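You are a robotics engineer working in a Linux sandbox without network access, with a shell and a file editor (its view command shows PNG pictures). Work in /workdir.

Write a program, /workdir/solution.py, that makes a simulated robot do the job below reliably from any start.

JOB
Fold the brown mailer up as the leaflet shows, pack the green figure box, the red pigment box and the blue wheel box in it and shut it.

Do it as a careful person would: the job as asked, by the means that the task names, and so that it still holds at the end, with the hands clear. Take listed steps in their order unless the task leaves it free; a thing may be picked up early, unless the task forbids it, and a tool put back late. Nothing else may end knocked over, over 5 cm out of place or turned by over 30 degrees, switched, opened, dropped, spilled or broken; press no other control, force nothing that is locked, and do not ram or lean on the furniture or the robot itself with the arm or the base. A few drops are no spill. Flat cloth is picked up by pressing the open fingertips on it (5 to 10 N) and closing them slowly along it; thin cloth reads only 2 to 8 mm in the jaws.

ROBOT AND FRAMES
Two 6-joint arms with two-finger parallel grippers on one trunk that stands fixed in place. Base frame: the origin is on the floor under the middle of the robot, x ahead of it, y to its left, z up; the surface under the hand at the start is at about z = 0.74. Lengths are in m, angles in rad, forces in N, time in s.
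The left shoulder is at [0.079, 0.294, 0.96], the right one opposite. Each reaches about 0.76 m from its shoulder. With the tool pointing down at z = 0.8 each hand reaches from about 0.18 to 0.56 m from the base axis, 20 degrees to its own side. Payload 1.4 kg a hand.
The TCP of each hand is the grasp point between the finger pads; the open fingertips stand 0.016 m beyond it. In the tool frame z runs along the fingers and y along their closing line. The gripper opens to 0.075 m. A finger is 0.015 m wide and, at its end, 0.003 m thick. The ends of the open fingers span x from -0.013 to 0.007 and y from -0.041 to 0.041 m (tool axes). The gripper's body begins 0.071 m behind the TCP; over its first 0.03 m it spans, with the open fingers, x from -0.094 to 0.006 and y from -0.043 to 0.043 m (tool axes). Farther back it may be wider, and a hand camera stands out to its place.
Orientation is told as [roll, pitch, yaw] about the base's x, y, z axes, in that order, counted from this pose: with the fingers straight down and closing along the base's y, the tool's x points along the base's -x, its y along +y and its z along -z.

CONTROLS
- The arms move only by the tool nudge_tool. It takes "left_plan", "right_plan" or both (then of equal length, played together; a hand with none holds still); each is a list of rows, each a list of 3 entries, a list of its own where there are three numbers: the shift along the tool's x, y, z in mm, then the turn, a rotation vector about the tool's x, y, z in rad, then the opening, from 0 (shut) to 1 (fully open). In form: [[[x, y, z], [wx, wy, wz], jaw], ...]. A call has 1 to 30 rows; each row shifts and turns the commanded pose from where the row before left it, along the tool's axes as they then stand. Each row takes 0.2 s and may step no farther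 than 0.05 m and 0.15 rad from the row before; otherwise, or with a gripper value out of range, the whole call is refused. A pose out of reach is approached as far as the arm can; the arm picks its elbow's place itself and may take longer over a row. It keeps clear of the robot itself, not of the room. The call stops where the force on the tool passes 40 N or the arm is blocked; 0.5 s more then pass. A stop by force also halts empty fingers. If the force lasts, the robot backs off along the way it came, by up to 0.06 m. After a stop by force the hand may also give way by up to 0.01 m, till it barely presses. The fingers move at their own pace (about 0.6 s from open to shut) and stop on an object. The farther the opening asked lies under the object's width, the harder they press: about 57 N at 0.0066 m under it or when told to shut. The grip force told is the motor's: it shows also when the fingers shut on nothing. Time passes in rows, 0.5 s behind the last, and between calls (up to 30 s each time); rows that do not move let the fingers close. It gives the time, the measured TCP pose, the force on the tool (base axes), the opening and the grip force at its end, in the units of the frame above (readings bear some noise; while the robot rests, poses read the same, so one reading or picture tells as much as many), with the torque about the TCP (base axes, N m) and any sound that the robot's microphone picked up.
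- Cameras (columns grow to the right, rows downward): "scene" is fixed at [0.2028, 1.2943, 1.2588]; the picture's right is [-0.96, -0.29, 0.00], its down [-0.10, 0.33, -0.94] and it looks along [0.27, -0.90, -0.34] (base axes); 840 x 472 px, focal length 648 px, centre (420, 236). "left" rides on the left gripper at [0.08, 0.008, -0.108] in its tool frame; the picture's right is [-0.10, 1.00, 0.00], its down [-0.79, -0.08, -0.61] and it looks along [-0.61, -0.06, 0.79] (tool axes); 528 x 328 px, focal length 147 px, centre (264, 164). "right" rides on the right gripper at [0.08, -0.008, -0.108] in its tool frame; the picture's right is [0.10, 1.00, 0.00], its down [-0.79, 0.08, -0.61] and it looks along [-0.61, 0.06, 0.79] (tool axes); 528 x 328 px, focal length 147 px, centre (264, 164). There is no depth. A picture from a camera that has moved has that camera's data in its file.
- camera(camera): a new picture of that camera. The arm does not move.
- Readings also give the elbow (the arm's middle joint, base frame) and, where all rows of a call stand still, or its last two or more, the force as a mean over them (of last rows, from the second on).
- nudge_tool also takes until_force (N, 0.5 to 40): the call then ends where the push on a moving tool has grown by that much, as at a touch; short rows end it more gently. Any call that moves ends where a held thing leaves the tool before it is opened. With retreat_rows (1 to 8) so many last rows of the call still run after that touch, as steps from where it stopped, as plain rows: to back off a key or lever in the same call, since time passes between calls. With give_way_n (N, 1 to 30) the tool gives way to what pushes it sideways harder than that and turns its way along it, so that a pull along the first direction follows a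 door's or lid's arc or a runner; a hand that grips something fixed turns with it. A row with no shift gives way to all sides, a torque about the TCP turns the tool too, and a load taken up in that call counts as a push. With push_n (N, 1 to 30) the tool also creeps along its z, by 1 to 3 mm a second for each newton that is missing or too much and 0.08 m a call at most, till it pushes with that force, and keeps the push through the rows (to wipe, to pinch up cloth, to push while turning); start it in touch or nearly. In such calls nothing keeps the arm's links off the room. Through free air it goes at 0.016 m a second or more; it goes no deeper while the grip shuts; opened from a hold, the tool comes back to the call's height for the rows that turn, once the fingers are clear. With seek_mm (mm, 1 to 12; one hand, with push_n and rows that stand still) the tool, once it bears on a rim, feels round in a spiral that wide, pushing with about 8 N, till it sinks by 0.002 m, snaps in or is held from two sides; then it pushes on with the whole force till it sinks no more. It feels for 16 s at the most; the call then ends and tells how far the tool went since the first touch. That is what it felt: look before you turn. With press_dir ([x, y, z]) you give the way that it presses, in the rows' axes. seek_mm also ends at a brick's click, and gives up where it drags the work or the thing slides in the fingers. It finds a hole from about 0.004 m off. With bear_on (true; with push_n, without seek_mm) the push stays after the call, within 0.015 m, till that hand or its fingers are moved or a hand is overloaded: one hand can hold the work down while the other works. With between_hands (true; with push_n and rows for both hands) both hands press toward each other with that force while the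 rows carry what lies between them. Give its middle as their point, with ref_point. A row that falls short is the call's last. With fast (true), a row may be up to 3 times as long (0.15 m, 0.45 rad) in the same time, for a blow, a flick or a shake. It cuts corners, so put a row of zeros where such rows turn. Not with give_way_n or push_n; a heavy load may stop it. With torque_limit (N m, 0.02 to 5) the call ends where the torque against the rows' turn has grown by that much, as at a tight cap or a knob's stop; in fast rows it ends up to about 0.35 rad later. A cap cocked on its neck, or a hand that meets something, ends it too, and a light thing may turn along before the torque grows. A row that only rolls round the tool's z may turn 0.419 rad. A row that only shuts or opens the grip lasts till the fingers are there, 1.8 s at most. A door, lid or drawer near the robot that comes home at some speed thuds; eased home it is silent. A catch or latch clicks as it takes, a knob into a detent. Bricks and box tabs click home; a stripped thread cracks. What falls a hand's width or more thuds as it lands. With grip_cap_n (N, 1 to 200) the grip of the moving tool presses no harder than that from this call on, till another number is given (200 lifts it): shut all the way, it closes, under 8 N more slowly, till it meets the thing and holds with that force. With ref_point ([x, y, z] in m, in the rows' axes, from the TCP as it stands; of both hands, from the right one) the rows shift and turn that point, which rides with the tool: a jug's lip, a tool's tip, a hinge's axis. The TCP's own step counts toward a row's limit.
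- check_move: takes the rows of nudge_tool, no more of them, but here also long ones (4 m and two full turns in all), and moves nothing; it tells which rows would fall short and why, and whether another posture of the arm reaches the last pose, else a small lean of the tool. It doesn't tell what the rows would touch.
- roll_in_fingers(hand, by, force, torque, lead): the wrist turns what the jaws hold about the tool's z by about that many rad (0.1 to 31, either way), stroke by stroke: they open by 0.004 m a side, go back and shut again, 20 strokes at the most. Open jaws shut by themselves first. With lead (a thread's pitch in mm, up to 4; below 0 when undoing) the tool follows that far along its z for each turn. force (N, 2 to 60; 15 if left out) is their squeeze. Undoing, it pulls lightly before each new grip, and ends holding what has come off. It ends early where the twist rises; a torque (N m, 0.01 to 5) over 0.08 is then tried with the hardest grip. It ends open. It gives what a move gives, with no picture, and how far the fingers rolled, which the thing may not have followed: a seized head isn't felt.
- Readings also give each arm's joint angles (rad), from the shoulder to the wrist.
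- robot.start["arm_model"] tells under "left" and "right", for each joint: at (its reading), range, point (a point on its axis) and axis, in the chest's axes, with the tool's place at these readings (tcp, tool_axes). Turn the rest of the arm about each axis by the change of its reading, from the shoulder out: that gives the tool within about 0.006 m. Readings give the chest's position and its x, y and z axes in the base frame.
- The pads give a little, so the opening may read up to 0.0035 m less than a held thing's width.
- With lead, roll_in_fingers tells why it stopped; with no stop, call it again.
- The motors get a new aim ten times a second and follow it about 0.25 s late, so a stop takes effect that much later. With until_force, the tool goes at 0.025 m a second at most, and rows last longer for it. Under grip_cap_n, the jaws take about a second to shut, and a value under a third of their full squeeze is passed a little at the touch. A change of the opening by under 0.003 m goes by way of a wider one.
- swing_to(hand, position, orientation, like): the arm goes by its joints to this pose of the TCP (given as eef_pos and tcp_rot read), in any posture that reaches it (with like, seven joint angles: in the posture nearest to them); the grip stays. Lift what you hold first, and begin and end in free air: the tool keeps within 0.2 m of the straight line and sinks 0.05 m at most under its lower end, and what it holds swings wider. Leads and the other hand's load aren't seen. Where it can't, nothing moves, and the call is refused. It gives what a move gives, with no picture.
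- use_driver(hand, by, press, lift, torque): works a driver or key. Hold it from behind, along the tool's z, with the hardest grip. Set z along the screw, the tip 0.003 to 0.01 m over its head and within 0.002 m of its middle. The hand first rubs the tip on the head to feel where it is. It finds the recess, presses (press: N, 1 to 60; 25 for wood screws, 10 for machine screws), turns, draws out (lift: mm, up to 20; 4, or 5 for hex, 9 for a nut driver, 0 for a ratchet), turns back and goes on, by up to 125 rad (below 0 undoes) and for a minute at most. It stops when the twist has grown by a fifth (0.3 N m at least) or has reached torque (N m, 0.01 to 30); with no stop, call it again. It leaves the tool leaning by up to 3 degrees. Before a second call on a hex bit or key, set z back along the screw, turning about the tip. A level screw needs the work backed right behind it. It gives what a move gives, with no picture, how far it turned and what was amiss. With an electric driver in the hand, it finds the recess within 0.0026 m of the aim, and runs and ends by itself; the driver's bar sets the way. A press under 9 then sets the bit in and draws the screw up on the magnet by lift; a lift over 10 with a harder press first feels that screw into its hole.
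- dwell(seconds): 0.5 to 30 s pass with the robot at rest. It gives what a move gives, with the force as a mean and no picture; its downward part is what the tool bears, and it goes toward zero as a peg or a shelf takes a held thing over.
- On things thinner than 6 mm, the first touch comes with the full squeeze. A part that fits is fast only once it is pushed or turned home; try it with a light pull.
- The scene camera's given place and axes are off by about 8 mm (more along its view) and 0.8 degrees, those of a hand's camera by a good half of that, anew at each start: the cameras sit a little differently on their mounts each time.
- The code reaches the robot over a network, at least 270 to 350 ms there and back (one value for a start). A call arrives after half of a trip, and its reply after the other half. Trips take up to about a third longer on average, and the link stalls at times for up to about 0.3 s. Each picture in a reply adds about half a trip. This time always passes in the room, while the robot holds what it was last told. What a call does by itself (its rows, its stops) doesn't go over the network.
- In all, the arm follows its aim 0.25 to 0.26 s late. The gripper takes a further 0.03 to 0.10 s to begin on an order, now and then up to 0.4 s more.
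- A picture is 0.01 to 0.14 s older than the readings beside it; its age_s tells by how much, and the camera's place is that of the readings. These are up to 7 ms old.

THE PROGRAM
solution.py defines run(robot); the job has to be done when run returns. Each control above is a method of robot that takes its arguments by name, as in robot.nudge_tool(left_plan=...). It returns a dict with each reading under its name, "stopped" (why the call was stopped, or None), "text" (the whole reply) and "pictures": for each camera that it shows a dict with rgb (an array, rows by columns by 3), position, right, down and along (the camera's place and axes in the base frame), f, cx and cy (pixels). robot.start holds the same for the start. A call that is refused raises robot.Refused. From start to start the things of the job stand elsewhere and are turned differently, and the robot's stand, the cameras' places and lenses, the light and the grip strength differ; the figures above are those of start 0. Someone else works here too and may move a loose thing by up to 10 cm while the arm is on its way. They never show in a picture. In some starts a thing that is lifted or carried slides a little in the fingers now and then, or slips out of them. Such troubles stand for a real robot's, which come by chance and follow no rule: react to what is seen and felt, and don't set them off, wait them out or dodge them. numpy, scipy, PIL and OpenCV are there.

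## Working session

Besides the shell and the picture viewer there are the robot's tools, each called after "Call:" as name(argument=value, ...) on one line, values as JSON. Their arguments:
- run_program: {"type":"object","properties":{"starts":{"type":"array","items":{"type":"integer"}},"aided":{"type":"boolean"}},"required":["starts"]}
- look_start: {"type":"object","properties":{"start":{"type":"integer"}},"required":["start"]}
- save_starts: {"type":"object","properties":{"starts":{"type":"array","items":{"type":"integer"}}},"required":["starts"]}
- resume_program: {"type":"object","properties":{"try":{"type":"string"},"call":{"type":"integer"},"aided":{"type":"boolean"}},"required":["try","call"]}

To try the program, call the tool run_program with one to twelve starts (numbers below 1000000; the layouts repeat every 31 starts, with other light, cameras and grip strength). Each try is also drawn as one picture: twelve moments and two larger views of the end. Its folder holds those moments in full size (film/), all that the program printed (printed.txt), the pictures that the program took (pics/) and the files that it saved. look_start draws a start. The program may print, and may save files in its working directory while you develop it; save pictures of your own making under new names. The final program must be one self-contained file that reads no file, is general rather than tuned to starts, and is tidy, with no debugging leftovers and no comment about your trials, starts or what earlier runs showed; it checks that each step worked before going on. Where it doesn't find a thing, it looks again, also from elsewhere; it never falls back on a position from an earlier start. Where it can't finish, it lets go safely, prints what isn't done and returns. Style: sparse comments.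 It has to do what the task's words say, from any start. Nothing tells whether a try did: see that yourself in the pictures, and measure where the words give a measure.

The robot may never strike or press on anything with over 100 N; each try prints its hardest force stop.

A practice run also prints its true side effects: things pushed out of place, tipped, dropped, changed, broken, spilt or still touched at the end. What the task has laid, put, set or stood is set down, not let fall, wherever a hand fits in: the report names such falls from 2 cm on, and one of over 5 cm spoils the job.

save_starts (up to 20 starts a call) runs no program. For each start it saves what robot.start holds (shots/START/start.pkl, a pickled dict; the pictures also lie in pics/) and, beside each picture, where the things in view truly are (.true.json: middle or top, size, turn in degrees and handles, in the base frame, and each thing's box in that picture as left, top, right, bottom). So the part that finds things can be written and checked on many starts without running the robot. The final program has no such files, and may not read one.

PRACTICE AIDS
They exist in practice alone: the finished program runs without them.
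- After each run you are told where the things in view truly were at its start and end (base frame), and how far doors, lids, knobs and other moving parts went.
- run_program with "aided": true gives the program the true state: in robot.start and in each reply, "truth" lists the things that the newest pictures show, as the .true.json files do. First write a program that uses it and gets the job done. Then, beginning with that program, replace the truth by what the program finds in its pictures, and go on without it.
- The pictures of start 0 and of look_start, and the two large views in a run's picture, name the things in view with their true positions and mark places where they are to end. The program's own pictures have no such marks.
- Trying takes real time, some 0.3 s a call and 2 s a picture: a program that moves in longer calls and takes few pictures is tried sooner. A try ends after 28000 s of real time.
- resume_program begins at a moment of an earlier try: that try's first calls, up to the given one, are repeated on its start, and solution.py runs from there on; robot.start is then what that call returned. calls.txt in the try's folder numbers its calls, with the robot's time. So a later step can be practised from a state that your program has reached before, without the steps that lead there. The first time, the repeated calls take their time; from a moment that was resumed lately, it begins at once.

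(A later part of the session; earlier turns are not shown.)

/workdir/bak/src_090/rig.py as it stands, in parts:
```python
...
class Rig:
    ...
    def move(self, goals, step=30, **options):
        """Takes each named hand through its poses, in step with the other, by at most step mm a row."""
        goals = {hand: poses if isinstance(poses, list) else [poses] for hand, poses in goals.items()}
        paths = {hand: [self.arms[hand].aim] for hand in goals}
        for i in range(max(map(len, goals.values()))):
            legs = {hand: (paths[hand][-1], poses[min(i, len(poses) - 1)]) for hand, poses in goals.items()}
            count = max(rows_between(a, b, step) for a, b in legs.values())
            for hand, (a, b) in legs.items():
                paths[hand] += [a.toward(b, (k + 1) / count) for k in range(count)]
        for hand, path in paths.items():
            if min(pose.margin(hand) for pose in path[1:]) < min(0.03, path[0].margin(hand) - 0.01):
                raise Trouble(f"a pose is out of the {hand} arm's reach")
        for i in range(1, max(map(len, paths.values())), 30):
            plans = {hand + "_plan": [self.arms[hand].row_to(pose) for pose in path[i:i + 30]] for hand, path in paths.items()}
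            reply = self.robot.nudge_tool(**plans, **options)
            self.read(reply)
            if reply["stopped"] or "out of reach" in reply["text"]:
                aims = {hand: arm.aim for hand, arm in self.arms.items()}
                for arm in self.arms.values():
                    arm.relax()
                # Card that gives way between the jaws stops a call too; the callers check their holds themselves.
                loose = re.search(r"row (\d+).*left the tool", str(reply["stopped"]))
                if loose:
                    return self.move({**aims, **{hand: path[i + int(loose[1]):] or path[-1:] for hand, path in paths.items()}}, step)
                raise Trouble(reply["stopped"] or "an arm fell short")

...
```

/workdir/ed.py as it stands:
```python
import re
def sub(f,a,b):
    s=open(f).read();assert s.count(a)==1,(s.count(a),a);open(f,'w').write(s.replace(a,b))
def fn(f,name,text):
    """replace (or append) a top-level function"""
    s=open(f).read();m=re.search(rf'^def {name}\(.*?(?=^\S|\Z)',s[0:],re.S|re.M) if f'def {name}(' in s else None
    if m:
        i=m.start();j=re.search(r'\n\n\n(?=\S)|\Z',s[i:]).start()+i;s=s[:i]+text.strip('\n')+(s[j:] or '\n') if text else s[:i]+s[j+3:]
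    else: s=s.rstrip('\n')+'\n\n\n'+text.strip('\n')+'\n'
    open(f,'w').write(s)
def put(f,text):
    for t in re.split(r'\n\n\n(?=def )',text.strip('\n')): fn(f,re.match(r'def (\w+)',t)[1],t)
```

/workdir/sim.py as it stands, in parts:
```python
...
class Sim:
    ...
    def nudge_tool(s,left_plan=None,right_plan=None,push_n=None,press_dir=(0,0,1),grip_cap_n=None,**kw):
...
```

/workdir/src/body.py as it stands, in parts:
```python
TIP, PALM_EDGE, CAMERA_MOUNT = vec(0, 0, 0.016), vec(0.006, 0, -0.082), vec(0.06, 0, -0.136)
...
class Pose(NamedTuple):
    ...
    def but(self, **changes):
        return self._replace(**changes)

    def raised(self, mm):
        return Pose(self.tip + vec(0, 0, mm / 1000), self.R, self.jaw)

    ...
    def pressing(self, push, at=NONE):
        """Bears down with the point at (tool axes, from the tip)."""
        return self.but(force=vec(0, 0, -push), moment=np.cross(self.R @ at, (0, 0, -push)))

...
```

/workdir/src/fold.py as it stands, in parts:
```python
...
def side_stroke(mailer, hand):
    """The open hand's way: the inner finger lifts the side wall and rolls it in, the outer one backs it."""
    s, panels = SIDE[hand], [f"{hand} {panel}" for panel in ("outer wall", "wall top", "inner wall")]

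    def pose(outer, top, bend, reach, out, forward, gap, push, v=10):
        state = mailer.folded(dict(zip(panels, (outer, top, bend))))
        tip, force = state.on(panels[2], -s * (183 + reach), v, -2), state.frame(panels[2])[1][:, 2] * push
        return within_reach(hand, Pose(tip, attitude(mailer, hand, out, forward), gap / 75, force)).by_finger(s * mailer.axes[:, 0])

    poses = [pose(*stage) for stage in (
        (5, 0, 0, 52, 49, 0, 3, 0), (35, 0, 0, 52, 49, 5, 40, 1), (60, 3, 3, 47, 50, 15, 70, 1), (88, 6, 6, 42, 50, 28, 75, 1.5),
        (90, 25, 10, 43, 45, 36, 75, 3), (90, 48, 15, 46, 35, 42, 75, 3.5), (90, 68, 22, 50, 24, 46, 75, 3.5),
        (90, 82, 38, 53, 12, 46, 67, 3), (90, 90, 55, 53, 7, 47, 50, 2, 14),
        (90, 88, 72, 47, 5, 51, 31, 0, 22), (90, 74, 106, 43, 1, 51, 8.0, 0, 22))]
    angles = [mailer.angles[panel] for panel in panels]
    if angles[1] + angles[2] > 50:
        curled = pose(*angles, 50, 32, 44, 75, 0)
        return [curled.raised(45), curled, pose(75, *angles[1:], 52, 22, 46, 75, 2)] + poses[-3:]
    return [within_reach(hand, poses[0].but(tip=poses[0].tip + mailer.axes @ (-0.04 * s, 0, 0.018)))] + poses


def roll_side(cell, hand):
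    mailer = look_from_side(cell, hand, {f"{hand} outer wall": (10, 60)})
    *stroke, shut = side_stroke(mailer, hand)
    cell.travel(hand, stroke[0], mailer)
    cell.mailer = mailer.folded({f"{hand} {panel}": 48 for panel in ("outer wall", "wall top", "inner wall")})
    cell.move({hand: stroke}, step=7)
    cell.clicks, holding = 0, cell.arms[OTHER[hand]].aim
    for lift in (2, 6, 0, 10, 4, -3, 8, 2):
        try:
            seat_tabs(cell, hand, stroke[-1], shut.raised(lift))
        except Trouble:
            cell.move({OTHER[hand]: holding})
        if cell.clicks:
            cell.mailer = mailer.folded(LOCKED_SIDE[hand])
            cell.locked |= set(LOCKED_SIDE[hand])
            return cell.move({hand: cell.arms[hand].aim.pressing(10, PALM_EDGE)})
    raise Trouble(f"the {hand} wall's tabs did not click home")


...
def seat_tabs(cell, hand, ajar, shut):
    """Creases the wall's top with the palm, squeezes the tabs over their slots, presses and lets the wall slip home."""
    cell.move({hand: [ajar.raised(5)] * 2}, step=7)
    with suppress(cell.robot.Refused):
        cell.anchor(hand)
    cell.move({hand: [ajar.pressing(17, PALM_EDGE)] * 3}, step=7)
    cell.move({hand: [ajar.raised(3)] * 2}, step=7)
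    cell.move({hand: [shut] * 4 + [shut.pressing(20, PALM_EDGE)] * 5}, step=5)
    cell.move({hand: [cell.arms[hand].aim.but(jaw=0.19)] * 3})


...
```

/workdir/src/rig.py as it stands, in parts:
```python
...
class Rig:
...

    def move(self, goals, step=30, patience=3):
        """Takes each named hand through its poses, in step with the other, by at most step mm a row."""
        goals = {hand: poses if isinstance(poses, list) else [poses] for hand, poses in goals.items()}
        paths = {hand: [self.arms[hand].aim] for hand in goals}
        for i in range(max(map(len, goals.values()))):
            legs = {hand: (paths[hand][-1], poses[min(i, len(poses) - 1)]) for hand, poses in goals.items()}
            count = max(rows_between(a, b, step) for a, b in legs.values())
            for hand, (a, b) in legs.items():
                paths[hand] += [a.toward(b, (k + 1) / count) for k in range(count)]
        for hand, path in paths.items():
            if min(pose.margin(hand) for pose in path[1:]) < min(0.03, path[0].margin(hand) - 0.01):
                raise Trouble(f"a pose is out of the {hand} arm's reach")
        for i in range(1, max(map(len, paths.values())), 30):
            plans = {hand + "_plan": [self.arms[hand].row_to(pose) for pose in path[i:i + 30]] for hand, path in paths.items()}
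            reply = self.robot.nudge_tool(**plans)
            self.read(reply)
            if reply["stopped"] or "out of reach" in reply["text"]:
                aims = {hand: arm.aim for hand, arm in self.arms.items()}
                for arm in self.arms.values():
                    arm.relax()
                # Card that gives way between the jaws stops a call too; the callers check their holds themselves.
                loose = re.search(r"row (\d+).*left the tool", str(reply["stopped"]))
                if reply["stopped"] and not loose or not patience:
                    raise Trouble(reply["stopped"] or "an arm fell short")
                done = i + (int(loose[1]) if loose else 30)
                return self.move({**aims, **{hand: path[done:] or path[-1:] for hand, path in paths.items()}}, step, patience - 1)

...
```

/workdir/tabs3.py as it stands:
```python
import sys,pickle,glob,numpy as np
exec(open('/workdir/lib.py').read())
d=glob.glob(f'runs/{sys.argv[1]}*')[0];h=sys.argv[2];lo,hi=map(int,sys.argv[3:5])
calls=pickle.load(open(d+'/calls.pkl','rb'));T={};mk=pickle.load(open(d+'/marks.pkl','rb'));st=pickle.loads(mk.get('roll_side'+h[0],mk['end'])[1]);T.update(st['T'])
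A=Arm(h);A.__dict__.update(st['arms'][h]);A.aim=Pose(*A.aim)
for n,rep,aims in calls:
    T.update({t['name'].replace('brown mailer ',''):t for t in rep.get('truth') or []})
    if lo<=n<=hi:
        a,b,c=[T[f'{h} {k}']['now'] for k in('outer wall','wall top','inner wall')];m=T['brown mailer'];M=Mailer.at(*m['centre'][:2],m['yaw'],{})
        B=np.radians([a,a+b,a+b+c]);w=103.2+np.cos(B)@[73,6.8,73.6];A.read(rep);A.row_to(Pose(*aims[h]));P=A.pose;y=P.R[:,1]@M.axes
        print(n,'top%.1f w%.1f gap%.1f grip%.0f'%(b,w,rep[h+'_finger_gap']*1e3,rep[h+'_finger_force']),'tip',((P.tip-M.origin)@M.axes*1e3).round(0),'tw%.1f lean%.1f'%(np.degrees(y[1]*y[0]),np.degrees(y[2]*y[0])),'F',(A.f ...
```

Call:
resume_program(try="107_start113", call=297, aided=true)

```text
start 113: the program ran to its end; ended at 742 s after 12 calls; force stops 0; side effects: mailer right side is still touched; mailer right inner is still touched; mailer left roll is still touched; picture: runs/112_start113/film.png
truly, at the start (base frame, m): brown mailer middle [0.358, 0.223, 0.741], turned -98.0 degrees; green figure box middle [0.555, -0.284, 0.748], turned 132.0 degrees; brown mailer inside top [0.362, 0.223, 0.743], turned -98.0 degrees; red pigment box middle [0.691, -0.257, 0.748], turned 48.0 degrees; blue wheel box middle [0.301, -0.092, 0.748], turned -89.0 degrees; brown mailer right front ear middle [0.245, 0.11, 0.741], turned to -0.0 degrees (shut 90.0, open 0.0); brown mailer right outer wall middle [0.339, 0.084, 0.741], turned to 0.0 degrees (shut 90.0, open 0.0); brown mailer front wall middle [0.261, 0.237, 0.741], turned to 0.0 degrees (shut 90.0, open 0.0); brown mailer right wall top middle [0.334, 0.045, 0.741], turned to 0.0 degrees (shut 90.0, open 0.0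); brown mailer right inner wall middle [0.328, 0.006, 0.741], turned to 0.0 degrees (shut 90.0, open 0.0); brown mailer right back ear middle [0.436, 0.083, 0.741], turned to 0.0 degrees (shut 90.0, open 0.0); brown mailer back wall middle [0.455, 0.21, 0.741], turned to -0.0 degrees (shut 90.0, open 0.0); brown mailer left front ear middle [0.28, 0.363, 0.741], turned to -0.0 degrees (shut 90.0, open 0.0); brown mailer left outer wall middle [0.377, 0.362, 0.741], turned to 0.0 degrees (shut 90.0, open 0.0); brown mailer right lid wing middle [0.535, 0.078, 0.741], turned to 0.0 degrees (shut 90.0, open 0.0); brown mailer left back ear middle [0.472, 0.336, 0.741], turned to 0.0 degrees (shut 90.0, open 0.0)
truly, at the end (base frame, m): brown mailer middle [0.435, 0.009, 0.741], turned -91.0 degrees; green figure box middle [0.323, -0.321, 0.748], turned 180.0 degrees; brown mailer inside top [0.439, 0.009, 0.743], turned -91.0 degrees; red pigment box middle [0.529, -0.325, 0.748], turned 0.0 degrees; blue wheel box middle [0.427, -0.325, 0.748], turned -179.0 degrees; brown mailer left inner wall middle [0.437, 0.105, 0.779], turned to 95.7 degrees (shut 90.0, open 0.0); brown mailer left outer wall middle [0.437, 0.112, 0.778], turned to 89.6 degrees (shut 90.0, open 0.0); brown mailer right inner wall middle [0.433, -0.088, 0.78], turned to 101.1 degrees (shut 90.0, open 0.0); brown mailer right outer wall middle [0.433, -0.095, 0.778], turned to 89.7 degrees (shut 90.0, open 0.0); brown mailer right wall top middle [0.433, -0.091, 0.815], turned to 79.2 degrees (shut 90.0, open 0.0); brown mailer right front ear middle [0.396, -0.091, 0.779], turned to 89.5 degrees (shut 90.0, open 0.0); brown mailer left back ear middle [0.475, 0.108, 0.779], turned to 89.5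 degrees (shut 90.0, open 0.0); brown mailer left wall top middle [0.437, 0.109, 0.815], turned to 83.7 degrees (shut 90.0, open 0.0); brown mailer left front ear middle [0.4, 0.11, 0.779], turned to 89.5 degrees (shut 90.0, open 0.0); brown mailer right back ear middle [0.471, -0.092, 0.779], turned to 89.5 degrees (shut 90.0, open 0.0); brown mailer back wall middle [0.5, 0.007, 0.778], turned to 84.3 degrees (shut 90.0, open 0.0)
truly, parts that move: brown mailer right front ear turns from 90 (shut) to 0 (open) degrees: -0 at the start, -0 to 168.6 on the way, 89.5 at the end; brown mailer right outer wall turns from 90 (shut) to 0 (open) degrees: 0 at the start, 0 to 90.1 on the way, 89.7 at the end; brown mailer front wall turns from 90 (shut) to 0 (open) degrees: 0 at the start, 0 to 89.5 on the way, 83.9 at the end; brown mailer right wall top turns from 90 (shut) to 0 (open) degrees: 0 at the start, 0 to 80.4 on the way, 79.2 at the end; brown mailer right inner wall turns from 90 (shut) to 0 (open) degrees: 0 at the start, 0 to 111.6 on the way, 101.1 at the end; brown mailer right back ear turns from 90 (shut) to 0 (open) degrees: 0 at the start, -30.8 to 162.7 on the way, 89.5 at the end; brown mailer back wall turns from 90 (shut) to 0 (open) degrees: -0 at the start, -0.1 to 149 on the way, 84.3 at the end; brown mailer left front ear turns from 90 (shut) to 0 (open) degrees: -0 at the start, -0 to 167.1 on the way, 89.5 at the end
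```

```bash
cd /workdir && ./sm | grep -v 'left the tool' | head -20; python tabs3.py 112 left 303 325
```

```text
# runs/112_start113
 TXT heard: click, click
303 top85.8 w67.3 gap30.8 grip1 tip [-95.  18.  33.] tw-0.1 lean5.2 F [-0. -2.  2.] cmd-0  
304 top86.1 w67.3 gap30.8 grip1 tip [-95.  19.  34.] tw-0.0 lean5.2 F [0. 0. 1.] cmd-0  
305 top86.8 w66.4 gap30.8 grip1 tip [-94.  23.  36.] tw-0.2 lean5.1 F [ 0. -7. 24.] cmd17  
306 top86.8 w66.4 gap30.8 grip1 tip [-96.  21.  35.] tw0.4 lean4.7 F [-0. -1.  0.] cmd-0  
307 top75.0 w96.8 gap9.1 grip13 tip [-102.   24.   38.] tw0.9 lean1.0 F [-0.  0. 14.] cmd20  
308 top83.7 w95.7 gap14.1 grip0 tip [-100.   24.   36.] tw0.7 lean1.5 F [ 1.  1. 15.] cmd20 click, click 
309 top83.7 w95.7 gap14.1 grip0 tip [-102.   23.   35.] tw0.9 lean1.0 F [ 2. -0.  8.] cmd10  
```

```bash
cd /workdir && sed -i 's/1, 51, 8.0, 0, 22/1, 51, 9, 0, 22/; s/cell.move({hand: \[shut\] \* 4 + /cell.move({hand: [shut.but(jaw=0.075)] * 5 + /' src/fold.py && grep -n 'jaw=0.075' src/fold.py; ./x 'roll_side(c,"right")' -r 107_start111:roll_sider
```

```text
270:    cell.move({hand: [shut.but(jaw=0.075)] * 5 + [shut.pressing(20, PALM_EDGE)] * 5}, step=5)
resume 107_start111 269
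```

Call:
resume_program(try="107_start111", call=269, aided=true)

```text
start 111: the program ran to its end; ended at 669 s after 22 calls; force stops 0; side effects: mailer front is still touched; mailer left back ear is still touched; mailer right roll is still touched; picture: runs/113_start111/film.png
truly, at the start (base frame, m): brown mailer middle [0.407, 0.125, 0.741], turned -76.0 degrees; green figure box middle [0.35, -0.336, 0.748], turned 32.0 degrees; brown mailer inside top [0.41, 0.126, 0.743], turned -76.0 degrees; red pigment box middle [0.553, -0.177, 0.748], turned 48.0 degrees; blue wheel box middle [0.476, -0.298, 0.748], turned -15.0 degrees; brown mailer front wall middle [0.312, 0.102, 0.741], turned to 0.0 degrees (shut 90.0, open 0.0); brown mailer right front ear middle [0.343, -0.022, 0.741], turned to -0.0 degrees (shut 90.0, open 0.0); brown mailer right inner wall middle [0.459, -0.088, 0.741], turned to 0.0 degrees (shut 90.0, open 0.0); brown mailer right outer wall middle [0.44, -0.011, 0.741], turned to 0.0 degrees (shut 90.0, open 0.0); brown mailer left front ear middle [0.282, 0.226, 0.741], turned to -0.0 degrees (shut 90.0, open 0.0); brown mailer right wall top middle [0.449, -0.05, 0.741], turned to 0.0 degrees (shut 90.0, open 0.0); brown mailer left outer wall middle [0.373, 0.261, 0.741], turned to 0.0 degrees (shut 90.0, open 0.0); brown mailer back wall middle [0.502, 0.148, 0.741], turned to -0.0 degrees (shut 90.0, open 0.0); brown mailer right back ear middle [0.531, 0.024, 0.741], turned to 0.0 degrees (shut 90.0, open 0.0); brown mailer left wall top middle [0.364, 0.3, 0.741], turned to 0.0 degrees (shut 90.0, open 0.0); brown mailer left back ear middle [0.47, 0.272, 0.741], turned to 0.0 degrees (shut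 90.0, open 0.0)
truly, at the end (base frame, m): brown mailer middle [0.465, 0.054, 0.741], turned -86.0 degrees; green figure box middle [0.35, -0.336, 0.748], turned 32.0 degrees; brown mailer inside top [0.469, 0.054, 0.743], turned -86.0 degrees; red pigment box middle [0.575, -0.335, 0.748], turned -2.0 degrees; blue wheel box middle [0.472, -0.332, 0.748], turned -1.0 degrees; brown mailer left back ear middle [0.497, 0.141, 0.776], turned to 121.2 degrees (shut 90.0, open 0.0); brown mailer right inner wall middle [0.471, -0.043, 0.779], turned to 89.9 degrees (shut 90.0, open 0.0); brown mailer right outer wall middle [0.471, -0.05, 0.778], turned to 89.6 degrees (shut 90.0, open 0.0); brown mailer right front ear middle [0.437, -0.048, 0.777], turned to 89.5 degrees (shut 90.0, open 0.0); brown mailer left outer wall middle [0.456, 0.193, 0.742], turned to 0.4 degrees (shut 90.0, open 0.0); brown mailer back wall middle [0.526, 0.057, 0.778], turned to 91.0 degrees (shut 90.0, open 0.0); brown mailer left wall top middle [0.454, 0.233, 0.742], turned to 1.1 degrees (shut 90.0, open 0.0); brown mailer left front ear middle [0.396, 0.177, 0.777], turned to 0.4 degrees (shut 90.0, open 0.0); brown mailer left lid wing middle [0.546, 0.178, 0.868], turned to 0.1 degrees (shut 90.0, open 0.0); brown mailer right lid wing middle [0.559, -0.06, 0.869], turned to 4.6 degrees (shut 90.0, open 0.0); brown mailer front wall middle [0.403, 0.05, 0.778], turned to 89.2 degrees (shut 90.0, open 0.0)
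truly, parts that move: brown mailer front wall turns from 90 (shut) to 0 (open) degrees: 0 at the start, 0 to 89.2 on the way, 89.2 at the end; brown mailer right front ear turns from 90 (shut) to 0 (open) degrees: -0 at the start, -0 to 90.4 on the way, 89.5 at the end; brown mailer right inner wall turns from 90 (shut) to 0 (open) degrees: 0 at the start, 0 to 109.3 on the way, 89.9 at the end; brown mailer right outer wall turns from 90 (shut) to 0 (open) degrees: 0 at the start, 0 to 90.4 on the way, 89.6 at the end; brown mailer left front ear turns from 90 (shut) to 0 (open) degrees: -0 at the start, -0 to 0.4 on the way, 0.4 at the end; brown mailer right wall top turns from 90 (shut) to 0 (open) degrees: 0 at the start, 0 to 89.7 on the way, 89.5 at the end; brown mailer left outer wall turns from 90 (shut) to 0 (open) degrees: 0 at the start, 0 to 0.5 on the way, 0.4 at the end; brown mailer back wall turns from 90 (shut) to 0 (open) degrees: -0 at the start, -0 to 92.2 on the way, 91 at the end
```

```bash
cd /workdir && ./sm | grep -v 'left the tool' | head -20; python tabs3.py 113 right 277 300;  ./x 'roll_side(c,"left")' -r 107_start110:roll_sidel
```

```text
# runs/113_start111
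 TXT heard: click, click
277 top72.5 w65.6 gap31.0 grip0 tip [80. 29. 38.] tw1.7 lean-5.6 F [ 0. -2. 19.] cmd17  
278 top74.0 w65.5 gap31.0 grip0 tip [82. 26. 35.] tw1.2 lean-5.5 F [-1.  1. -0.] cmd-0  
279 top68.9 w94.1 gap10.9 grip7 tip [88. 26. 37.] tw1.8 lean-1.1 F [ 2. -0. 19.] cmd20  
280 top69.9 w94.3 gap13.9 grip0 tip [87. 26. 36.] tw1.8 lean-1.3 F [ 0. -1. 17.] cmd20  
281 top69.4 w94.0 gap31.3 grip0 tip [86. 24. 33.] tw1.2 lean-5.1 F [-0. -0. -1.] cmd-0  
282 top70.0 w94.0 gap31.3 grip0 tip [84. 26. 36.] tw1.4 lean-5.8 F [ 2. -4. 22.] cmd17  
283 top69.4 w93.9 gap31.3 grip0 tip [86. 23. 32.] tw0.9 lean-5.1 F [-1.  1.  0.] cmd-0  
284 top68.9 w94.5 gap10.5 grip6 tip [87. 26. 36.] tw2.6 lean-0.7 F [ 0.  0. 16.] cmd20  
285 top69.7 w94.5 gap14.5 grip0 tip [86. 26. 36.] tw2.5 lean-1.0 F [-0.  1. 15.] cmd20  
286 top69.4 w94.4 gap30.6 grip0 tip [84. 26. 34.] tw2.2 lean-5.0 F [-1.  0.  0.] cmd-0  
287 top84.5 w67.2 gap30.4 grip0 tip [80. 30. 35.] tw2.6 lean-6.2 F [ 0. -3. 20.] cmd17  
288 top78.9 w68.2 gap30.7 grip1 tip [82. 26. 32.] tw2.3 lean-5.8 F [-0. -0.  0.] cmd-0  
289 top89.7 w96.9 gap10.6 grip4 tip [89. 28. 34.] tw1.4 lean-0.7 F [ 1. -2. 19.] cmd20 click, click 
290 top89.5 w95.6 gap14.7 grip0 tip [88. 28. 35.] tw1.3 lean-1.1 F [ 0. -0. 20.] cmd20  
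291 top89.5 w95.6 gap14.7 grip0 tip [89. 27. 33.] tw1.2 lean-0.8 F [-1.  2.  7.] cmd10  
resume 107_start110 323
```

Call:
resume_program(try="107_start110", call=323, aided=true)

```text
start 110: the program ran to its end; ended at 848 s after 37 calls; force stops 0; side effects: mailer right side is still touched; mailer right inner is still touched; mailer left side is still touched; mailer left roll is still touched; picture: runs/114_start110/film.png
truly, at the start (base frame, m): brown mailer middle [0.352, 0.31, 0.741], turned -109.0 degrees; green figure box middle [0.452, 0.054, 0.748], turned 165.0 degrees; brown mailer inside top [0.356, 0.308, 0.743], turned -109.0 degrees; red pigment box middle [0.491, -0.234, 0.748], turned 4.0 degrees; blue wheel box middle [0.55, -0.086, 0.748], turned -33.0 degrees; brown mailer right front ear middle [0.219, 0.22, 0.741], turned to -0.0 degrees (shut 90.0, open 0.0); brown mailer front wall middle [0.259, 0.341, 0.741], turned to 0.0 degrees (shut 90.0, open 0.0); brown mailer right outer wall middle [0.307, 0.177, 0.741], turned to 0.0 degrees (shut 90.0, open 0.0); brown mailer right wall top middle [0.294, 0.139, 0.741], turned to 0.0 degrees (shut 90.0, open 0.0); brown mailer right back ear middle [0.403, 0.158, 0.741], turned to 0.0 degrees (shut 90.0, open 0.0); brown mailer back wall middle [0.445, 0.278, 0.741], turned to -0.0 degrees (shut 90.0, open 0.0); brown mailer right inner wall middle [0.282, 0.102, 0.741], turned to 0.0 degrees (shut 90.0, open 0.0); brown mailer left front ear middle [0.301, 0.462, 0.741], turned to -0.0 degrees (shut 90.0, open 0.0); brown mailer left outer wall middle [0.397, 0.442, 0.741], turned to 0.0 degrees (shut 90.0, open 0.0); brown mailer left back ear middle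 [0.484, 0.4, 0.741], turned to 0.0 degrees (shut 90.0, open 0.0); brown mailer right lid wing middle [0.498, 0.134, 0.741], turned to 0.0 degrees (shut 90.0, open 0.0)
truly, at the end (base frame, m): brown mailer middle [0.436, 0.019, 0.741], turned -88.0 degrees; green figure box middle [0.574, -0.312, 0.748], turned -179.0 degrees; brown mailer inside top [0.44, 0.019, 0.743], turned -88.0 degrees; red pigment box middle [0.355, -0.319, 0.748], turned 1.0 degrees; blue wheel box middle [0.462, -0.314, 0.748], turned 1.0 degrees; brown mailer left inner wall middle [0.432, 0.115, 0.779], turned to 91.3 degrees (shut 90.0, open 0.0); brown mailer left outer wall middle [0.432, 0.122, 0.778], turned to 90.2 degrees (shut 90.0, open 0.0); brown mailer right inner wall middle [0.439, -0.077, 0.78], turned to 99.4 degrees (shut 90.0, open 0.0); brown mailer right outer wall middle [0.439, -0.084, 0.778], turned to 90.3 degrees (shut 90.0, open 0.0); brown mailer right wall top middle [0.439, -0.08, 0.815], turned to 81.0 degrees (shut 90.0, open 0.0); brown mailer left back ear middle [0.469, 0.12, 0.779], turned to 90.3 degrees (shut 90.0, open 0.0); brown mailer right front ear middle [0.402, -0.082, 0.779], turned to 89.9 degrees (shut 90.0, open 0.0); brown mailer left wall top middle [0.432, 0.119, 0.815], turned to 88.8 degrees (shut 90.0, open 0.0); brown mailer right back ear middle [0.477, -0.079, 0.779], turned to 89.9 degrees (shut 90.0, open 0.0); brown mailer left front ear middle [0.395, 0.117, 0.779], turned to 90.3 degrees (shut 90.0, open 0.0); brown mailer back wall middle [0.501, 0.021, 0.778], turned to 84.3 degrees (shut 90.0, open 0.0)
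truly, parts that move: brown mailer right front ear turns from 90 (shut) to 0 (open) degrees: -0 at the start, -0 to 89.9 on the way, 89.9 at the end; brown mailer front wall turns from 90 (shut) to 0 (open) degrees: 0 at the start, 0 to 83.8 on the way, 83.8 at the end; brown mailer right outer wall turns from 90 (shut) to 0 (open) degrees: 0 at the start, 0 to 90.3 on the way, 90.3 at the end; brown mailer right wall top turns from 90 (shut) to 0 (open) degrees: 0 at the start, 0 to 81.1 on the way, 81 at the end; brown mailer right back ear turns from 90 (shut) to 0 (open) degrees: 0 at the start, 0 to 89.9 on the way, 89.9 at the end; brown mailer back wall turns from 90 (shut) to 0 (open) degrees: -0 at the start, -0 to 84.3 on the way, 84.3 at the end; brown mailer right inner wall turns from 90 (shut) to 0 (open) degrees: 0 at the start, 0 to 99.4 on the way, 99.4 at the end; brown mailer left front ear turns from 90 (shut) to 0 (open) degrees: -0 at the start, -0 to 91.4 on the way, 90.3 at the end
```

```bash
cd /workdir && ./sm | grep -v 'left the tool' | head -20; python tabs3.py 114 left 331 350; grep -n '' runs/107_start112/log.txt | sed -n '/== hold_back/,/TROUBLE/p' | head -40 | cut -c1-150
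```

```text
# runs/114_start110
 TXT heard: click, click
331 top86.2 w68.2 gap30.8 grip0 tip [-84.  27.  36.] tw-1.7 lean6.0 F [-0. -6. 24.] cmd17  
332 top86.1 w68.5 gap30.8 grip0 tip [-86.  25.  34.] tw-1.2 lean5.6 F [ 0.  0. -0.] cmd-0  
333 top68.8 w93.5 gap10.5 grip20 tip [-90.  27.  38.] tw-1.5 lean1.2 F [-1. -1. 19.] cmd20  
334 top70.2 w93.6 gap14.4 grip0 tip [-89.  27.  38.] tw-1.5 lean1.4 F [ 0. -1. 19.] cmd20  
335 top68.7 w72.1 gap30.8 grip0 tip [-88.  26.  36.] tw-1.0 lean5.8 F [1. 1. 0.] cmd-0  
336 top83.5 w68.4 gap30.4 grip0 tip [-84.  28.  37.] tw-1.3 lean6.5 F [-1. -6. 24.] cmd17  
337 top79.2 w70.5 gap30.8 grip1 tip [-87.  26.  34.] tw-0.8 lean6.0 F [ 1. -1.  0.] cmd-0  
338 top68.9 w95.0 gap9.7 grip24 tip [-90.  26.  38.] tw-1.9 lean1.6 F [-0.  2. 17.] cmd20  
339 top69.7 w95.0 gap14.4 grip0 tip [-89.  26.  38.] tw-1.9 lean1.8 F [ 1.  1. 14.] cmd20  
340 top69.5 w94.9 gap31.2 grip0 tip [-88.  25.  35.] tw-1.0 lean5.7 F [-0. -1.  2.] cmd-0  
341 top69.4 w94.9 gap31.2 grip0 tip [-85.  28.  38.] tw-1.2 lean6.3 F [-2. -8. 26.] cmd17  
342 top69.6 w94.8 gap31.2 grip0 tip [-88.  27.  35.] tw-0.8 lean6.0 F [-0. -1.  1.] cmd-0  
343 top68.8 w93.4 gap10.5 grip22 tip [-90.  27.  38.] tw-1.4 lean1.3 F [-4. -3. 22.] cmd20  
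344 top70.2 w93.3 gap14.4 grip0 tip [-90.  27.  38.] tw-1.5 lean1.5 F [ 1. -2. 20.] cmd20  
345 top66.4 w75.5 gap31.2 grip0 tip [-90.  26.  35.] tw-0.8 lean5.4 F [ 1. -1.  2.] cmd-0  
346 top83.3 w67.7 gap30.8 grip0 tip [-84.  29.  37.] tw-1.3 lean6.5 F [-1. -5. 24.] cmd17  
347 top78.3 w69.1 gap31.2 grip1 tip [-87.  26.  34.] tw-0.8 lean5.9 F [ 0. -1.  2.] cmd-0  
348 top68.8 w94.5 gap10.9 grip7 tip [-90.  26.  37.] tw-2.8 lean1.5 F [-0.  2. 13.] cmd20  
349 top69.9 w94.5 gap14.0 grip0 tip [-89.  26.  37.] tw-2.5 lean1.7 F [ 2.  3. 12.] cmd20  
350 top68.6 w70.6 gap30.8 grip1 tip [-87.  27.  35.] tw-1.8 lean5.3 F [ 1. -1.  2.] cmd-0  
58:== hold_back 168 t379.9
59: est-true -9.8,14.8,2.0 s0.93
60:close_on R63,-86,37 e-2,2,2 F0,-1,1 g2.2 
61:carry_to R62,-61,46 e-3,3,2 F1,-2,7 g2.2 fw:86 rbe:-10
62:== fold_earlb 174 t394.7
63: est-true -11.7,13.0,1.6 s0.92
64:fold_ear L-173,107,30 e1,-4,-4 F-0,-1,0 M:448,57,-96,0
65:fold_ear L-115,12,102 e0,1,-0 F-0,1,-0 bw:63 lbe:-4
66: est-true -10.4,14.1,1.7 s0.93
67:fold_ear L-115,8,100 e-0,0,-1 F0,1,-1 
68: est-true -10.6,13.9,1.7 s0.93
69:fold_ear L-114,8,100 e0,1,-1 F0,0,-1 
70: est-true -10.5,14.5,1.7 s0.95
71:TROUBLE 197 the left back ear does not stay folded hold_back fold_ear
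79:== hold_back+ 214 t506.6
80: est-true -8.3,13.5,2.4 s0.91
81:close_on R63,-86,38 e-2,0,3 F1,-0,1 g2.6 
82:carry_to R59,-96,39 e-1,2,3 F-0,-0,1 g2.6 M:454,53,-97,0
83:carry_to R62,-59,47 e-3,5,3 F1,-2,7 g2.6 fw:85 M:455,55,-97,0
84:== fold_earlb+ 221 t523.3
85: est-true -9.9,15.1,2.4 s0.92
86:fold_ear L-114,9,101 e0,0,-1 F-1,1,-1 
87: est-true -10.0,14.9,2.3 s0.94
88:fold_ear L-114,8,99 e-0,-1,-3 F1,1,-1 
89: est-true -9.5,15.3,2.3 s0.94
90:fold_ear L-115,7,101 e-1,-1,-1 F0,1,0 
91: est-true -9.8,15.2,2.3 s0.92
92:TROUBLE 242 the left back ear does not stay folded hold_back fold_ear
100:== hold_back++ 259 t619.9
101: est-true -9.6,14.2,1.6 s0.90
102:close_on R63,-86,38 e-2,1,2 F1,-1,2 g2.2 
103:carry_to R60,-98,38 e-0,4,3 F-1,2,0 g2.2 M:456,52,-97,0
104:carry_to R64,-59,46 e-1,4,2 F1,-1,5 g2.6 fw:85 M:455,54,-97,0
105:== fold_earlb++ 266 t637.3
106: est-true -10.0,15.0,2.1 s0.94
107:fold_ear L-114,10,101 e0,1,-1 F0,1,-1 
108: est-true -10.1,15.0,2.2 s0.92
109:fold_ear L-114,9,102 e-0,-0,0 F-1,1,-2 
110: est-true -9.6,14.8,2.2 s0.94
111:fold_ear L-115,8,102 e-1,-0,0 F-0,1,-1 
```

```bash
cd /workdir && python - <<'E'
from ed import *
sub('src/rig.py','def move(self, goals, step=30, patience=3):','def move(self, goals, step=30, patience=3, **options):')
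sub('src/rig.py','self.robot.nudge_tool(**plans)','self.robot.nudge_tool(**plans, **options)')
sub('src/rig.py','step, patience - 1)','step, patience - 1, **options)')
sub('src/fold.py','''    cell.move({hand: [shut.but(jaw=0.075)] * 5 + [shut.pressing(20, PALM_EDGE)] * 5}, step=5)
    cell.move({hand: [cell.arms[hand].aim.but(jaw=0.19)] * 3})''','''    cell.move({hand: [shut] * 7}, step=5, grip_cap_n=9)
    cell.move({hand: [shut.pressing(20, PALM_EDGE)] * 5}, step=5)
    cell.move({hand: [cell.arms[hand].aim.but(jaw=0.19)] * 3}, grip_cap_n=200)''')
sub('src/fold.py','1, 51, 9, 0, 22','1, 51, 9.3, 0, 22')
sub('src/fold.py','shut.raised(lift))','shut.raised(lift).but(jaw=0.0))')
sub('src/fold.py','(2, 6, 0, 10, 4, -3, 8, 2)','(5, 8, 2, 10, 4, 0, 8, 2)')
E
./x 'roll_side(c,"left")' -r 107_start110:roll_sidel
```

```text
resume 107_start110 323
```

Call:
resume_program(try="107_start110", call=323, aided=true)

```text
start 110: the program ran to its end; ended at 886 s after 54 calls; force stops 0; side effects: mailer right side is still touched; mailer right inner is still touched; mailer left side is still touched; mailer left inner is still touched; mailer left roll is still touched; picture: runs/115_start110/film.png
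truly, at the start (base frame, m): brown mailer middle [0.352, 0.31, 0.741], turned -109.0 degrees; green figure box middle [0.452, 0.054, 0.748], turned 165.0 degrees; brown mailer inside top [0.356, 0.308, 0.743], turned -109.0 degrees; red pigment box middle [0.491, -0.234, 0.748], turned 4.0 degrees; blue wheel box middle [0.55, -0.086, 0.748], turned -33.0 degrees; brown mailer right front ear middle [0.219, 0.22, 0.741], turned to -0.0 degrees (shut 90.0, open 0.0); brown mailer front wall middle [0.259, 0.341, 0.741], turned to 0.0 degrees (shut 90.0, open 0.0); brown mailer right outer wall middle [0.307, 0.177, 0.741], turned to 0.0 degrees (shut 90.0, open 0.0); brown mailer right wall top middle [0.294, 0.139, 0.741], turned to 0.0 degrees (shut 90.0, open 0.0); brown mailer right back ear middle [0.403, 0.158, 0.741], turned to 0.0 degrees (shut 90.0, open 0.0); brown mailer back wall middle [0.445, 0.278, 0.741], turned to -0.0 degrees (shut 90.0, open 0.0); brown mailer right inner wall middle [0.282, 0.102, 0.741], turned to 0.0 degrees (shut 90.0, open 0.0); brown mailer left front ear middle [0.301, 0.462, 0.741], turned to -0.0 degrees (shut 90.0, open 0.0); brown mailer left outer wall middle [0.397, 0.442, 0.741], turned to 0.0 degrees (shut 90.0, open 0.0); brown mailer left back ear middle [0.484, 0.4, 0.741], turned to 0.0 degrees (shut 90.0, open 0.0); brown mailer right lid wing middle [0.498, 0.134, 0.741], turned to 0.0 degrees (shut 90.0, open 0.0)
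truly, at the end (base frame, m): brown mailer middle [0.438, 0.018, 0.741], turned -89.0 degrees; green figure box middle [0.574, -0.312, 0.748], turned -179.0 degrees; brown mailer inside top [0.442, 0.018, 0.743], turned -89.0 degrees; red pigment box middle [0.355, -0.319, 0.748], turned 1.0 degrees; blue wheel box middle [0.462, -0.314, 0.748], turned 1.0 degrees; brown mailer left inner wall middle [0.436, 0.11, 0.781], turned to 95.1 degrees (shut 90.0, open 0.0); brown mailer left outer wall middle [0.436, 0.122, 0.778], turned to 89.3 degrees (shut 90.0, open 0.0); brown mailer right inner wall middle [0.44, -0.079, 0.78], turned to 99.4 degrees (shut 90.0, open 0.0); brown mailer right outer wall middle [0.44, -0.085, 0.778], turned to 90.2 degrees (shut 90.0, open 0.0); brown mailer right wall top middle [0.44, -0.081, 0.815], turned to 80.9 degrees (shut 90.0, open 0.0); brown mailer left back ear middle [0.474, 0.119, 0.779], turned to 89.5 degrees (shut 90.0, open 0.0); brown mailer left wall top middle [0.436, 0.119, 0.815], turned to 76.2 degrees (shut 90.0, open 0.0); brown mailer right front ear middle [0.402, -0.083, 0.779], turned to 89.9 degrees (shut 90.0, open 0.0); brown mailer left front ear middle [0.398, 0.117, 0.779], turned to 89.4 degrees (shut 90.0, open 0.0); brown mailer right back ear middle [0.478, -0.081, 0.779], turned to 89.9 degrees (shut 90.0, open 0.0); brown mailer back wall middle [0.503, 0.019, 0.778], turned to 83.9 degrees (shut 90.0, open 0.0)
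truly, parts that move: brown mailer right front ear turns from 90 (shut) to 0 (open) degrees: -0 at the start, -0 to 90 on the way, 89.9 at the end; brown mailer front wall turns from 90 (shut) to 0 (open) degrees: 0 at the start, 0 to 83.6 on the way, 83.6 at the end; brown mailer right outer wall turns from 90 (shut) to 0 (open) degrees: 0 at the start, 0 to 90.3 on the way, 90.2 at the end; brown mailer right wall top turns from 90 (shut) to 0 (open) degrees: 0 at the start, 0 to 81 on the way, 80.9 at the end; brown mailer right back ear turns from 90 (shut) to 0 (open) degrees: 0 at the start, 0 to 90 on the way, 89.9 at the end; brown mailer back wall turns from 90 (shut) to 0 (open) degrees: -0 at the start, -0 to 84 on the way, 83.9 at the end; brown mailer right inner wall turns from 90 (shut) to 0 (open) degrees: 0 at the start, 0 to 99.4 on the way, 99.4 at the end; brown mailer left front ear turns from 90 (shut) to 0 (open) degrees: -0 at the start, -0 to 92.1 on the way, 89.4 at the end
```

```bash
cd /workdir && ./sm | grep -v 'left the tool' | head -20; python tabs3.py 115 left 331 350
```

```text
# runs/115_start110
TROUBLE the left wall's tabs did not click home ['main:1713']
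331 top86.3 w67.5 gap30.8 grip0 tip [-84.  26.  37.] tw-1.8 lean5.7 F [-1. -6. 25.] cmd17  
332 top86.0 w67.3 gap31.2 grip0 tip [-85.  24.  34.] tw-1.5 lean5.5 F [ 1. -0. -0.] cmd-0  
333 top85.6 w79.8 gap19.1 grip9 tip [-88.  24.  37.] tw-1.6 lean2.2 F [ 1.  1. -1.] cmd-0  
334 top84.3 w80.5 gap18.7 grip8 tip [-88.  27.  40.] tw-1.6 lean2.4 F [ 2. -0. 12.] cmd20  
335 top80.6 w82.6 gap17.2 grip20 tip [-88.  27.  40.] tw-1.3 lean2.5 F [-0. -0. 14.] cmd20  
336 top83.7 w67.1 gap31.6 grip0 tip [-85.  23.  34.] tw-1.5 lean5.8 F [ 1. -1.  1.] cmd-0  
337 top85.1 w65.5 gap31.2 grip0 tip [-82.  26.  37.] tw-1.8 lean6.6 F [-1. -7. 27.] cmd17  
338 top84.9 w67.2 gap31.6 grip1 tip [-85.  24.  34.] tw-1.3 lean6.0 F [1. 0. 1.] cmd-0  
339 top80.7 w82.5 gap16.8 grip10 tip [-90.  24.  40.] tw-1.5 lean1.8 F [-0.  0. -0.] cmd-0  
340 top79.1 w83.5 gap16.4 grip8 tip [-89.  26.  42.] tw-1.2 lean2.1 F [ 1. -2. 14.] cmd20  
341 top78.5 w83.8 gap16.0 grip13 tip [-89.  26.  42.] tw-1.2 lean2.1 F [ 1. -2. 14.] cmd20  
342 top77.2 w70.5 gap30.8 grip0 tip [-87.  23.  34.] tw-1.3 lean5.8 F [-0. -1.  2.] cmd-0  
343 top84.2 w67.4 gap30.8 grip0 tip [-83.  26.  37.] tw-1.5 lean6.3 F [-1. -7. 25.] cmd17  
344 top83.3 w67.6 gap30.8 grip0 tip [-85.  25.  34.] tw-1.2 lean6.3 F [ 1. -1.  2.] cmd-0  
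345 top80.4 w82.5 gap17.9 grip7 tip [-90.  25.  35.] tw-1.4 lean1.8 F [-0. -0.  0.] cmd-0  
346 top80.1 w82.9 gap17.9 grip6 tip [-88.  28.  37.] tw-1.4 lean2.0 F [-0.  0. 15.] cmd20  
347 top78.1 w83.5 gap16.8 grip20 tip [-88.  28.  37.] tw-1.5 lean2.0 F [-2. -1. 18.] cmd20  
348 top75.7 w70.1 gap30.8 grip0 tip [-88.  25.  36.] tw-0.8 lean5.8 F [ 0. -0. -0.] cmd-0  
349 top84.0 w67.1 gap30.8 grip0 tip [-83.  26.  37.] tw-1.4 lean6.2 F [-1. -4. 23.] cmd17  
350 top83.0 w68.8 gap30.8 grip0 tip [-86.  25.  34.] tw-1.0 lean6.2 F [ 1. -1.  0.] cmd-0  
```

```bash
cd /workdir && python - <<'E'
from ed import *
sub('src/fold.py','''    cell.move({hand: [shut] * 7}, step=5, grip_cap_n=9)
    cell.move({hand: [shut.pressing(20, PALM_EDGE)] * 5}, step=5)
''','''    cell.move({hand: [shut] * 5}, step=5)
    for squeeze in (30, 5):
        cell.move({hand: [shut.pressing(20, PALM_EDGE)] * 4}, step=5, grip_cap_n=squeeze)
''')
sub('src/fold.py','(5, 8, 2, 10, 4, 0, 8, 2)','(2, 6, 0, 10, 4, -3, 8, 2)')
E
./x 'roll_side(c,"left")' -r 107_start110:roll_sidel
```

```text
resume 107_start110 323
```

Call:
resume_program(try="107_start110", call=323, aided=true)

```text
start 110: the program ran to its end; ended at 779 s after 14 calls; force stops 0; side effects: mailer right side is still touched; mailer right inner is still touched; mailer left roll is still touched; picture: runs/116_start110/film.png
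truly, at the start (base frame, m): brown mailer middle [0.352, 0.31, 0.741], turned -109.0 degrees; green figure box middle [0.452, 0.054, 0.748], turned 165.0 degrees; brown mailer inside top [0.356, 0.308, 0.743], turned -109.0 degrees; red pigment box middle [0.491, -0.234, 0.748], turned 4.0 degrees; blue wheel box middle [0.55, -0.086, 0.748], turned -33.0 degrees; brown mailer right front ear middle [0.219, 0.22, 0.741], turned to -0.0 degrees (shut 90.0, open 0.0); brown mailer front wall middle [0.259, 0.341, 0.741], turned to 0.0 degrees (shut 90.0, open 0.0); brown mailer right outer wall middle [0.307, 0.177, 0.741], turned to 0.0 degrees (shut 90.0, open 0.0); brown mailer right wall top middle [0.294, 0.139, 0.741], turned to 0.0 degrees (shut 90.0, open 0.0); brown mailer right back ear middle [0.403, 0.158, 0.741], turned to 0.0 degrees (shut 90.0, open 0.0); brown mailer back wall middle [0.445, 0.278, 0.741], turned to -0.0 degrees (shut 90.0, open 0.0); brown mailer right inner wall middle [0.282, 0.102, 0.741], turned to 0.0 degrees (shut 90.0, open 0.0); brown mailer left front ear middle [0.301, 0.462, 0.741], turned to -0.0 degrees (shut 90.0, open 0.0); brown mailer left outer wall middle [0.397, 0.442, 0.741], turned to 0.0 degrees (shut 90.0, open 0.0); brown mailer left back ear middle [0.484, 0.4, 0.741], turned to 0.0 degrees (shut 90.0, open 0.0); brown mailer right lid wing middle [0.498, 0.134, 0.741], turned to 0.0 degrees (shut 90.0, open 0.0)
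truly, at the end (base frame, m): brown mailer middle [0.437, 0.018, 0.741], turned -89.0 degrees; green figure box middle [0.574, -0.312, 0.748], turned -179.0 degrees; brown mailer inside top [0.441, 0.018, 0.743], turned -89.0 degrees; red pigment box middle [0.355, -0.319, 0.748], turned 1.0 degrees; blue wheel box middle [0.462, -0.314, 0.748], turned 1.0 degrees; brown mailer left inner wall middle [0.435, 0.114, 0.779], turned to 96.5 degrees (shut 90.0, open 0.0); brown mailer left outer wall middle [0.435, 0.121, 0.778], turned to 90.1 degrees (shut 90.0, open 0.0); brown mailer right inner wall middle [0.439, -0.079, 0.78], turned to 99.3 degrees (shut 90.0, open 0.0); brown mailer right outer wall middle [0.439, -0.085, 0.778], turned to 90.2 degrees (shut 90.0, open 0.0); brown mailer right wall top middle [0.439, -0.082, 0.815], turned to 81.0 degrees (shut 90.0, open 0.0); brown mailer left back ear middle [0.473, 0.118, 0.779], turned to 90.0 degrees (shut 90.0, open 0.0); brown mailer right front ear middle [0.402, -0.083, 0.779], turned to 89.8 degrees (shut 90.0, open 0.0); brown mailer left wall top middle [0.435, 0.117, 0.815], turned to 82.9 degrees (shut 90.0, open 0.0); brown mailer left front ear middle [0.397, 0.117, 0.779], turned to 89.7 degrees (shut 90.0, open 0.0); brown mailer right back ear middle [0.477, -0.081, 0.779], turned to 89.8 degrees (shut 90.0, open 0.0); brown mailer back wall middle [0.503, 0.019, 0.778], turned to 83.9 degrees (shut 90.0, open 0.0)
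truly, parts that move: brown mailer right front ear turns from 90 (shut) to 0 (open) degrees: -0 at the start, -0 to 89.8 on the way, 89.8 at the end; brown mailer front wall turns from 90 (shut) to 0 (open) degrees: 0 at the start, 0 to 83.9 on the way, 83.8 at the end; brown mailer right outer wall turns from 90 (shut) to 0 (open) degrees: 0 at the start, 0 to 90.2 on the way, 90.2 at the end; brown mailer right wall top turns from 90 (shut) to 0 (open) degrees: 0 at the start, 0 to 81 on the way, 81 at the end; brown mailer right back ear turns from 90 (shut) to 0 (open) degrees: 0 at the start, 0 to 89.8 on the way, 89.8 at the end; brown mailer back wall turns from 90 (shut) to 0 (open) degrees: -0 at the start, -0 to 83.9 on the way, 83.9 at the end; brown mailer right inner wall turns from 90 (shut) to 0 (open) degrees: 0 at the start, 0 to 99.4 on the way, 99.3 at the end; brown mailer left front ear turns from 90 (shut) to 0 (open) degrees: -0 at the start, -0 to 90.2 on the way, 89.7 at the end
```

```bash
cd /workdir && ./sm | grep -v 'left the tool' | head -20; python tabs3.py 116 left 331 346
```

```text
# runs/116_start110
 TXT heard: click, click
331 top86.3 w68.2 gap30.8 grip0 tip [-84.  26.  37.] tw-1.8 lean5.7 F [-0. -6. 25.] cmd17  
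332 top86.0 w67.5 gap30.8 grip0 tip [-85.  24.  34.] tw-1.5 lean5.5 F [ 1. -0. -0.] cmd-0  
333 top70.3 w96.9 gap8.6 grip50 tip [-93.  25.  35.] tw-1.5 lean1.1 F [ 3.  2. -2.] cmd-0  
334 top70.8 w96.9 gap8.6 grip31 tip [-92.  27.  39.] tw-1.7 lean0.9 F [ 2. -1. 15.] cmd20  
335 top80.2 w96.9 gap9.4 grip8 tip [-91.  27.  37.] tw-1.5 lean0.7 F [ 1.  1. 14.] cmd20 click, click 
336 top82.7 w95.7 gap14.0 grip0 tip [-90.  27.  37.] tw-1.5 lean1.8 F [ 1. -0. 16.] cmd20  
337 top82.9 w95.7 gap14.4 grip0 tip [-91.  26.  35.] tw-1.2 lean1.6 F [ 1. -0.  7.] cmd10  
```

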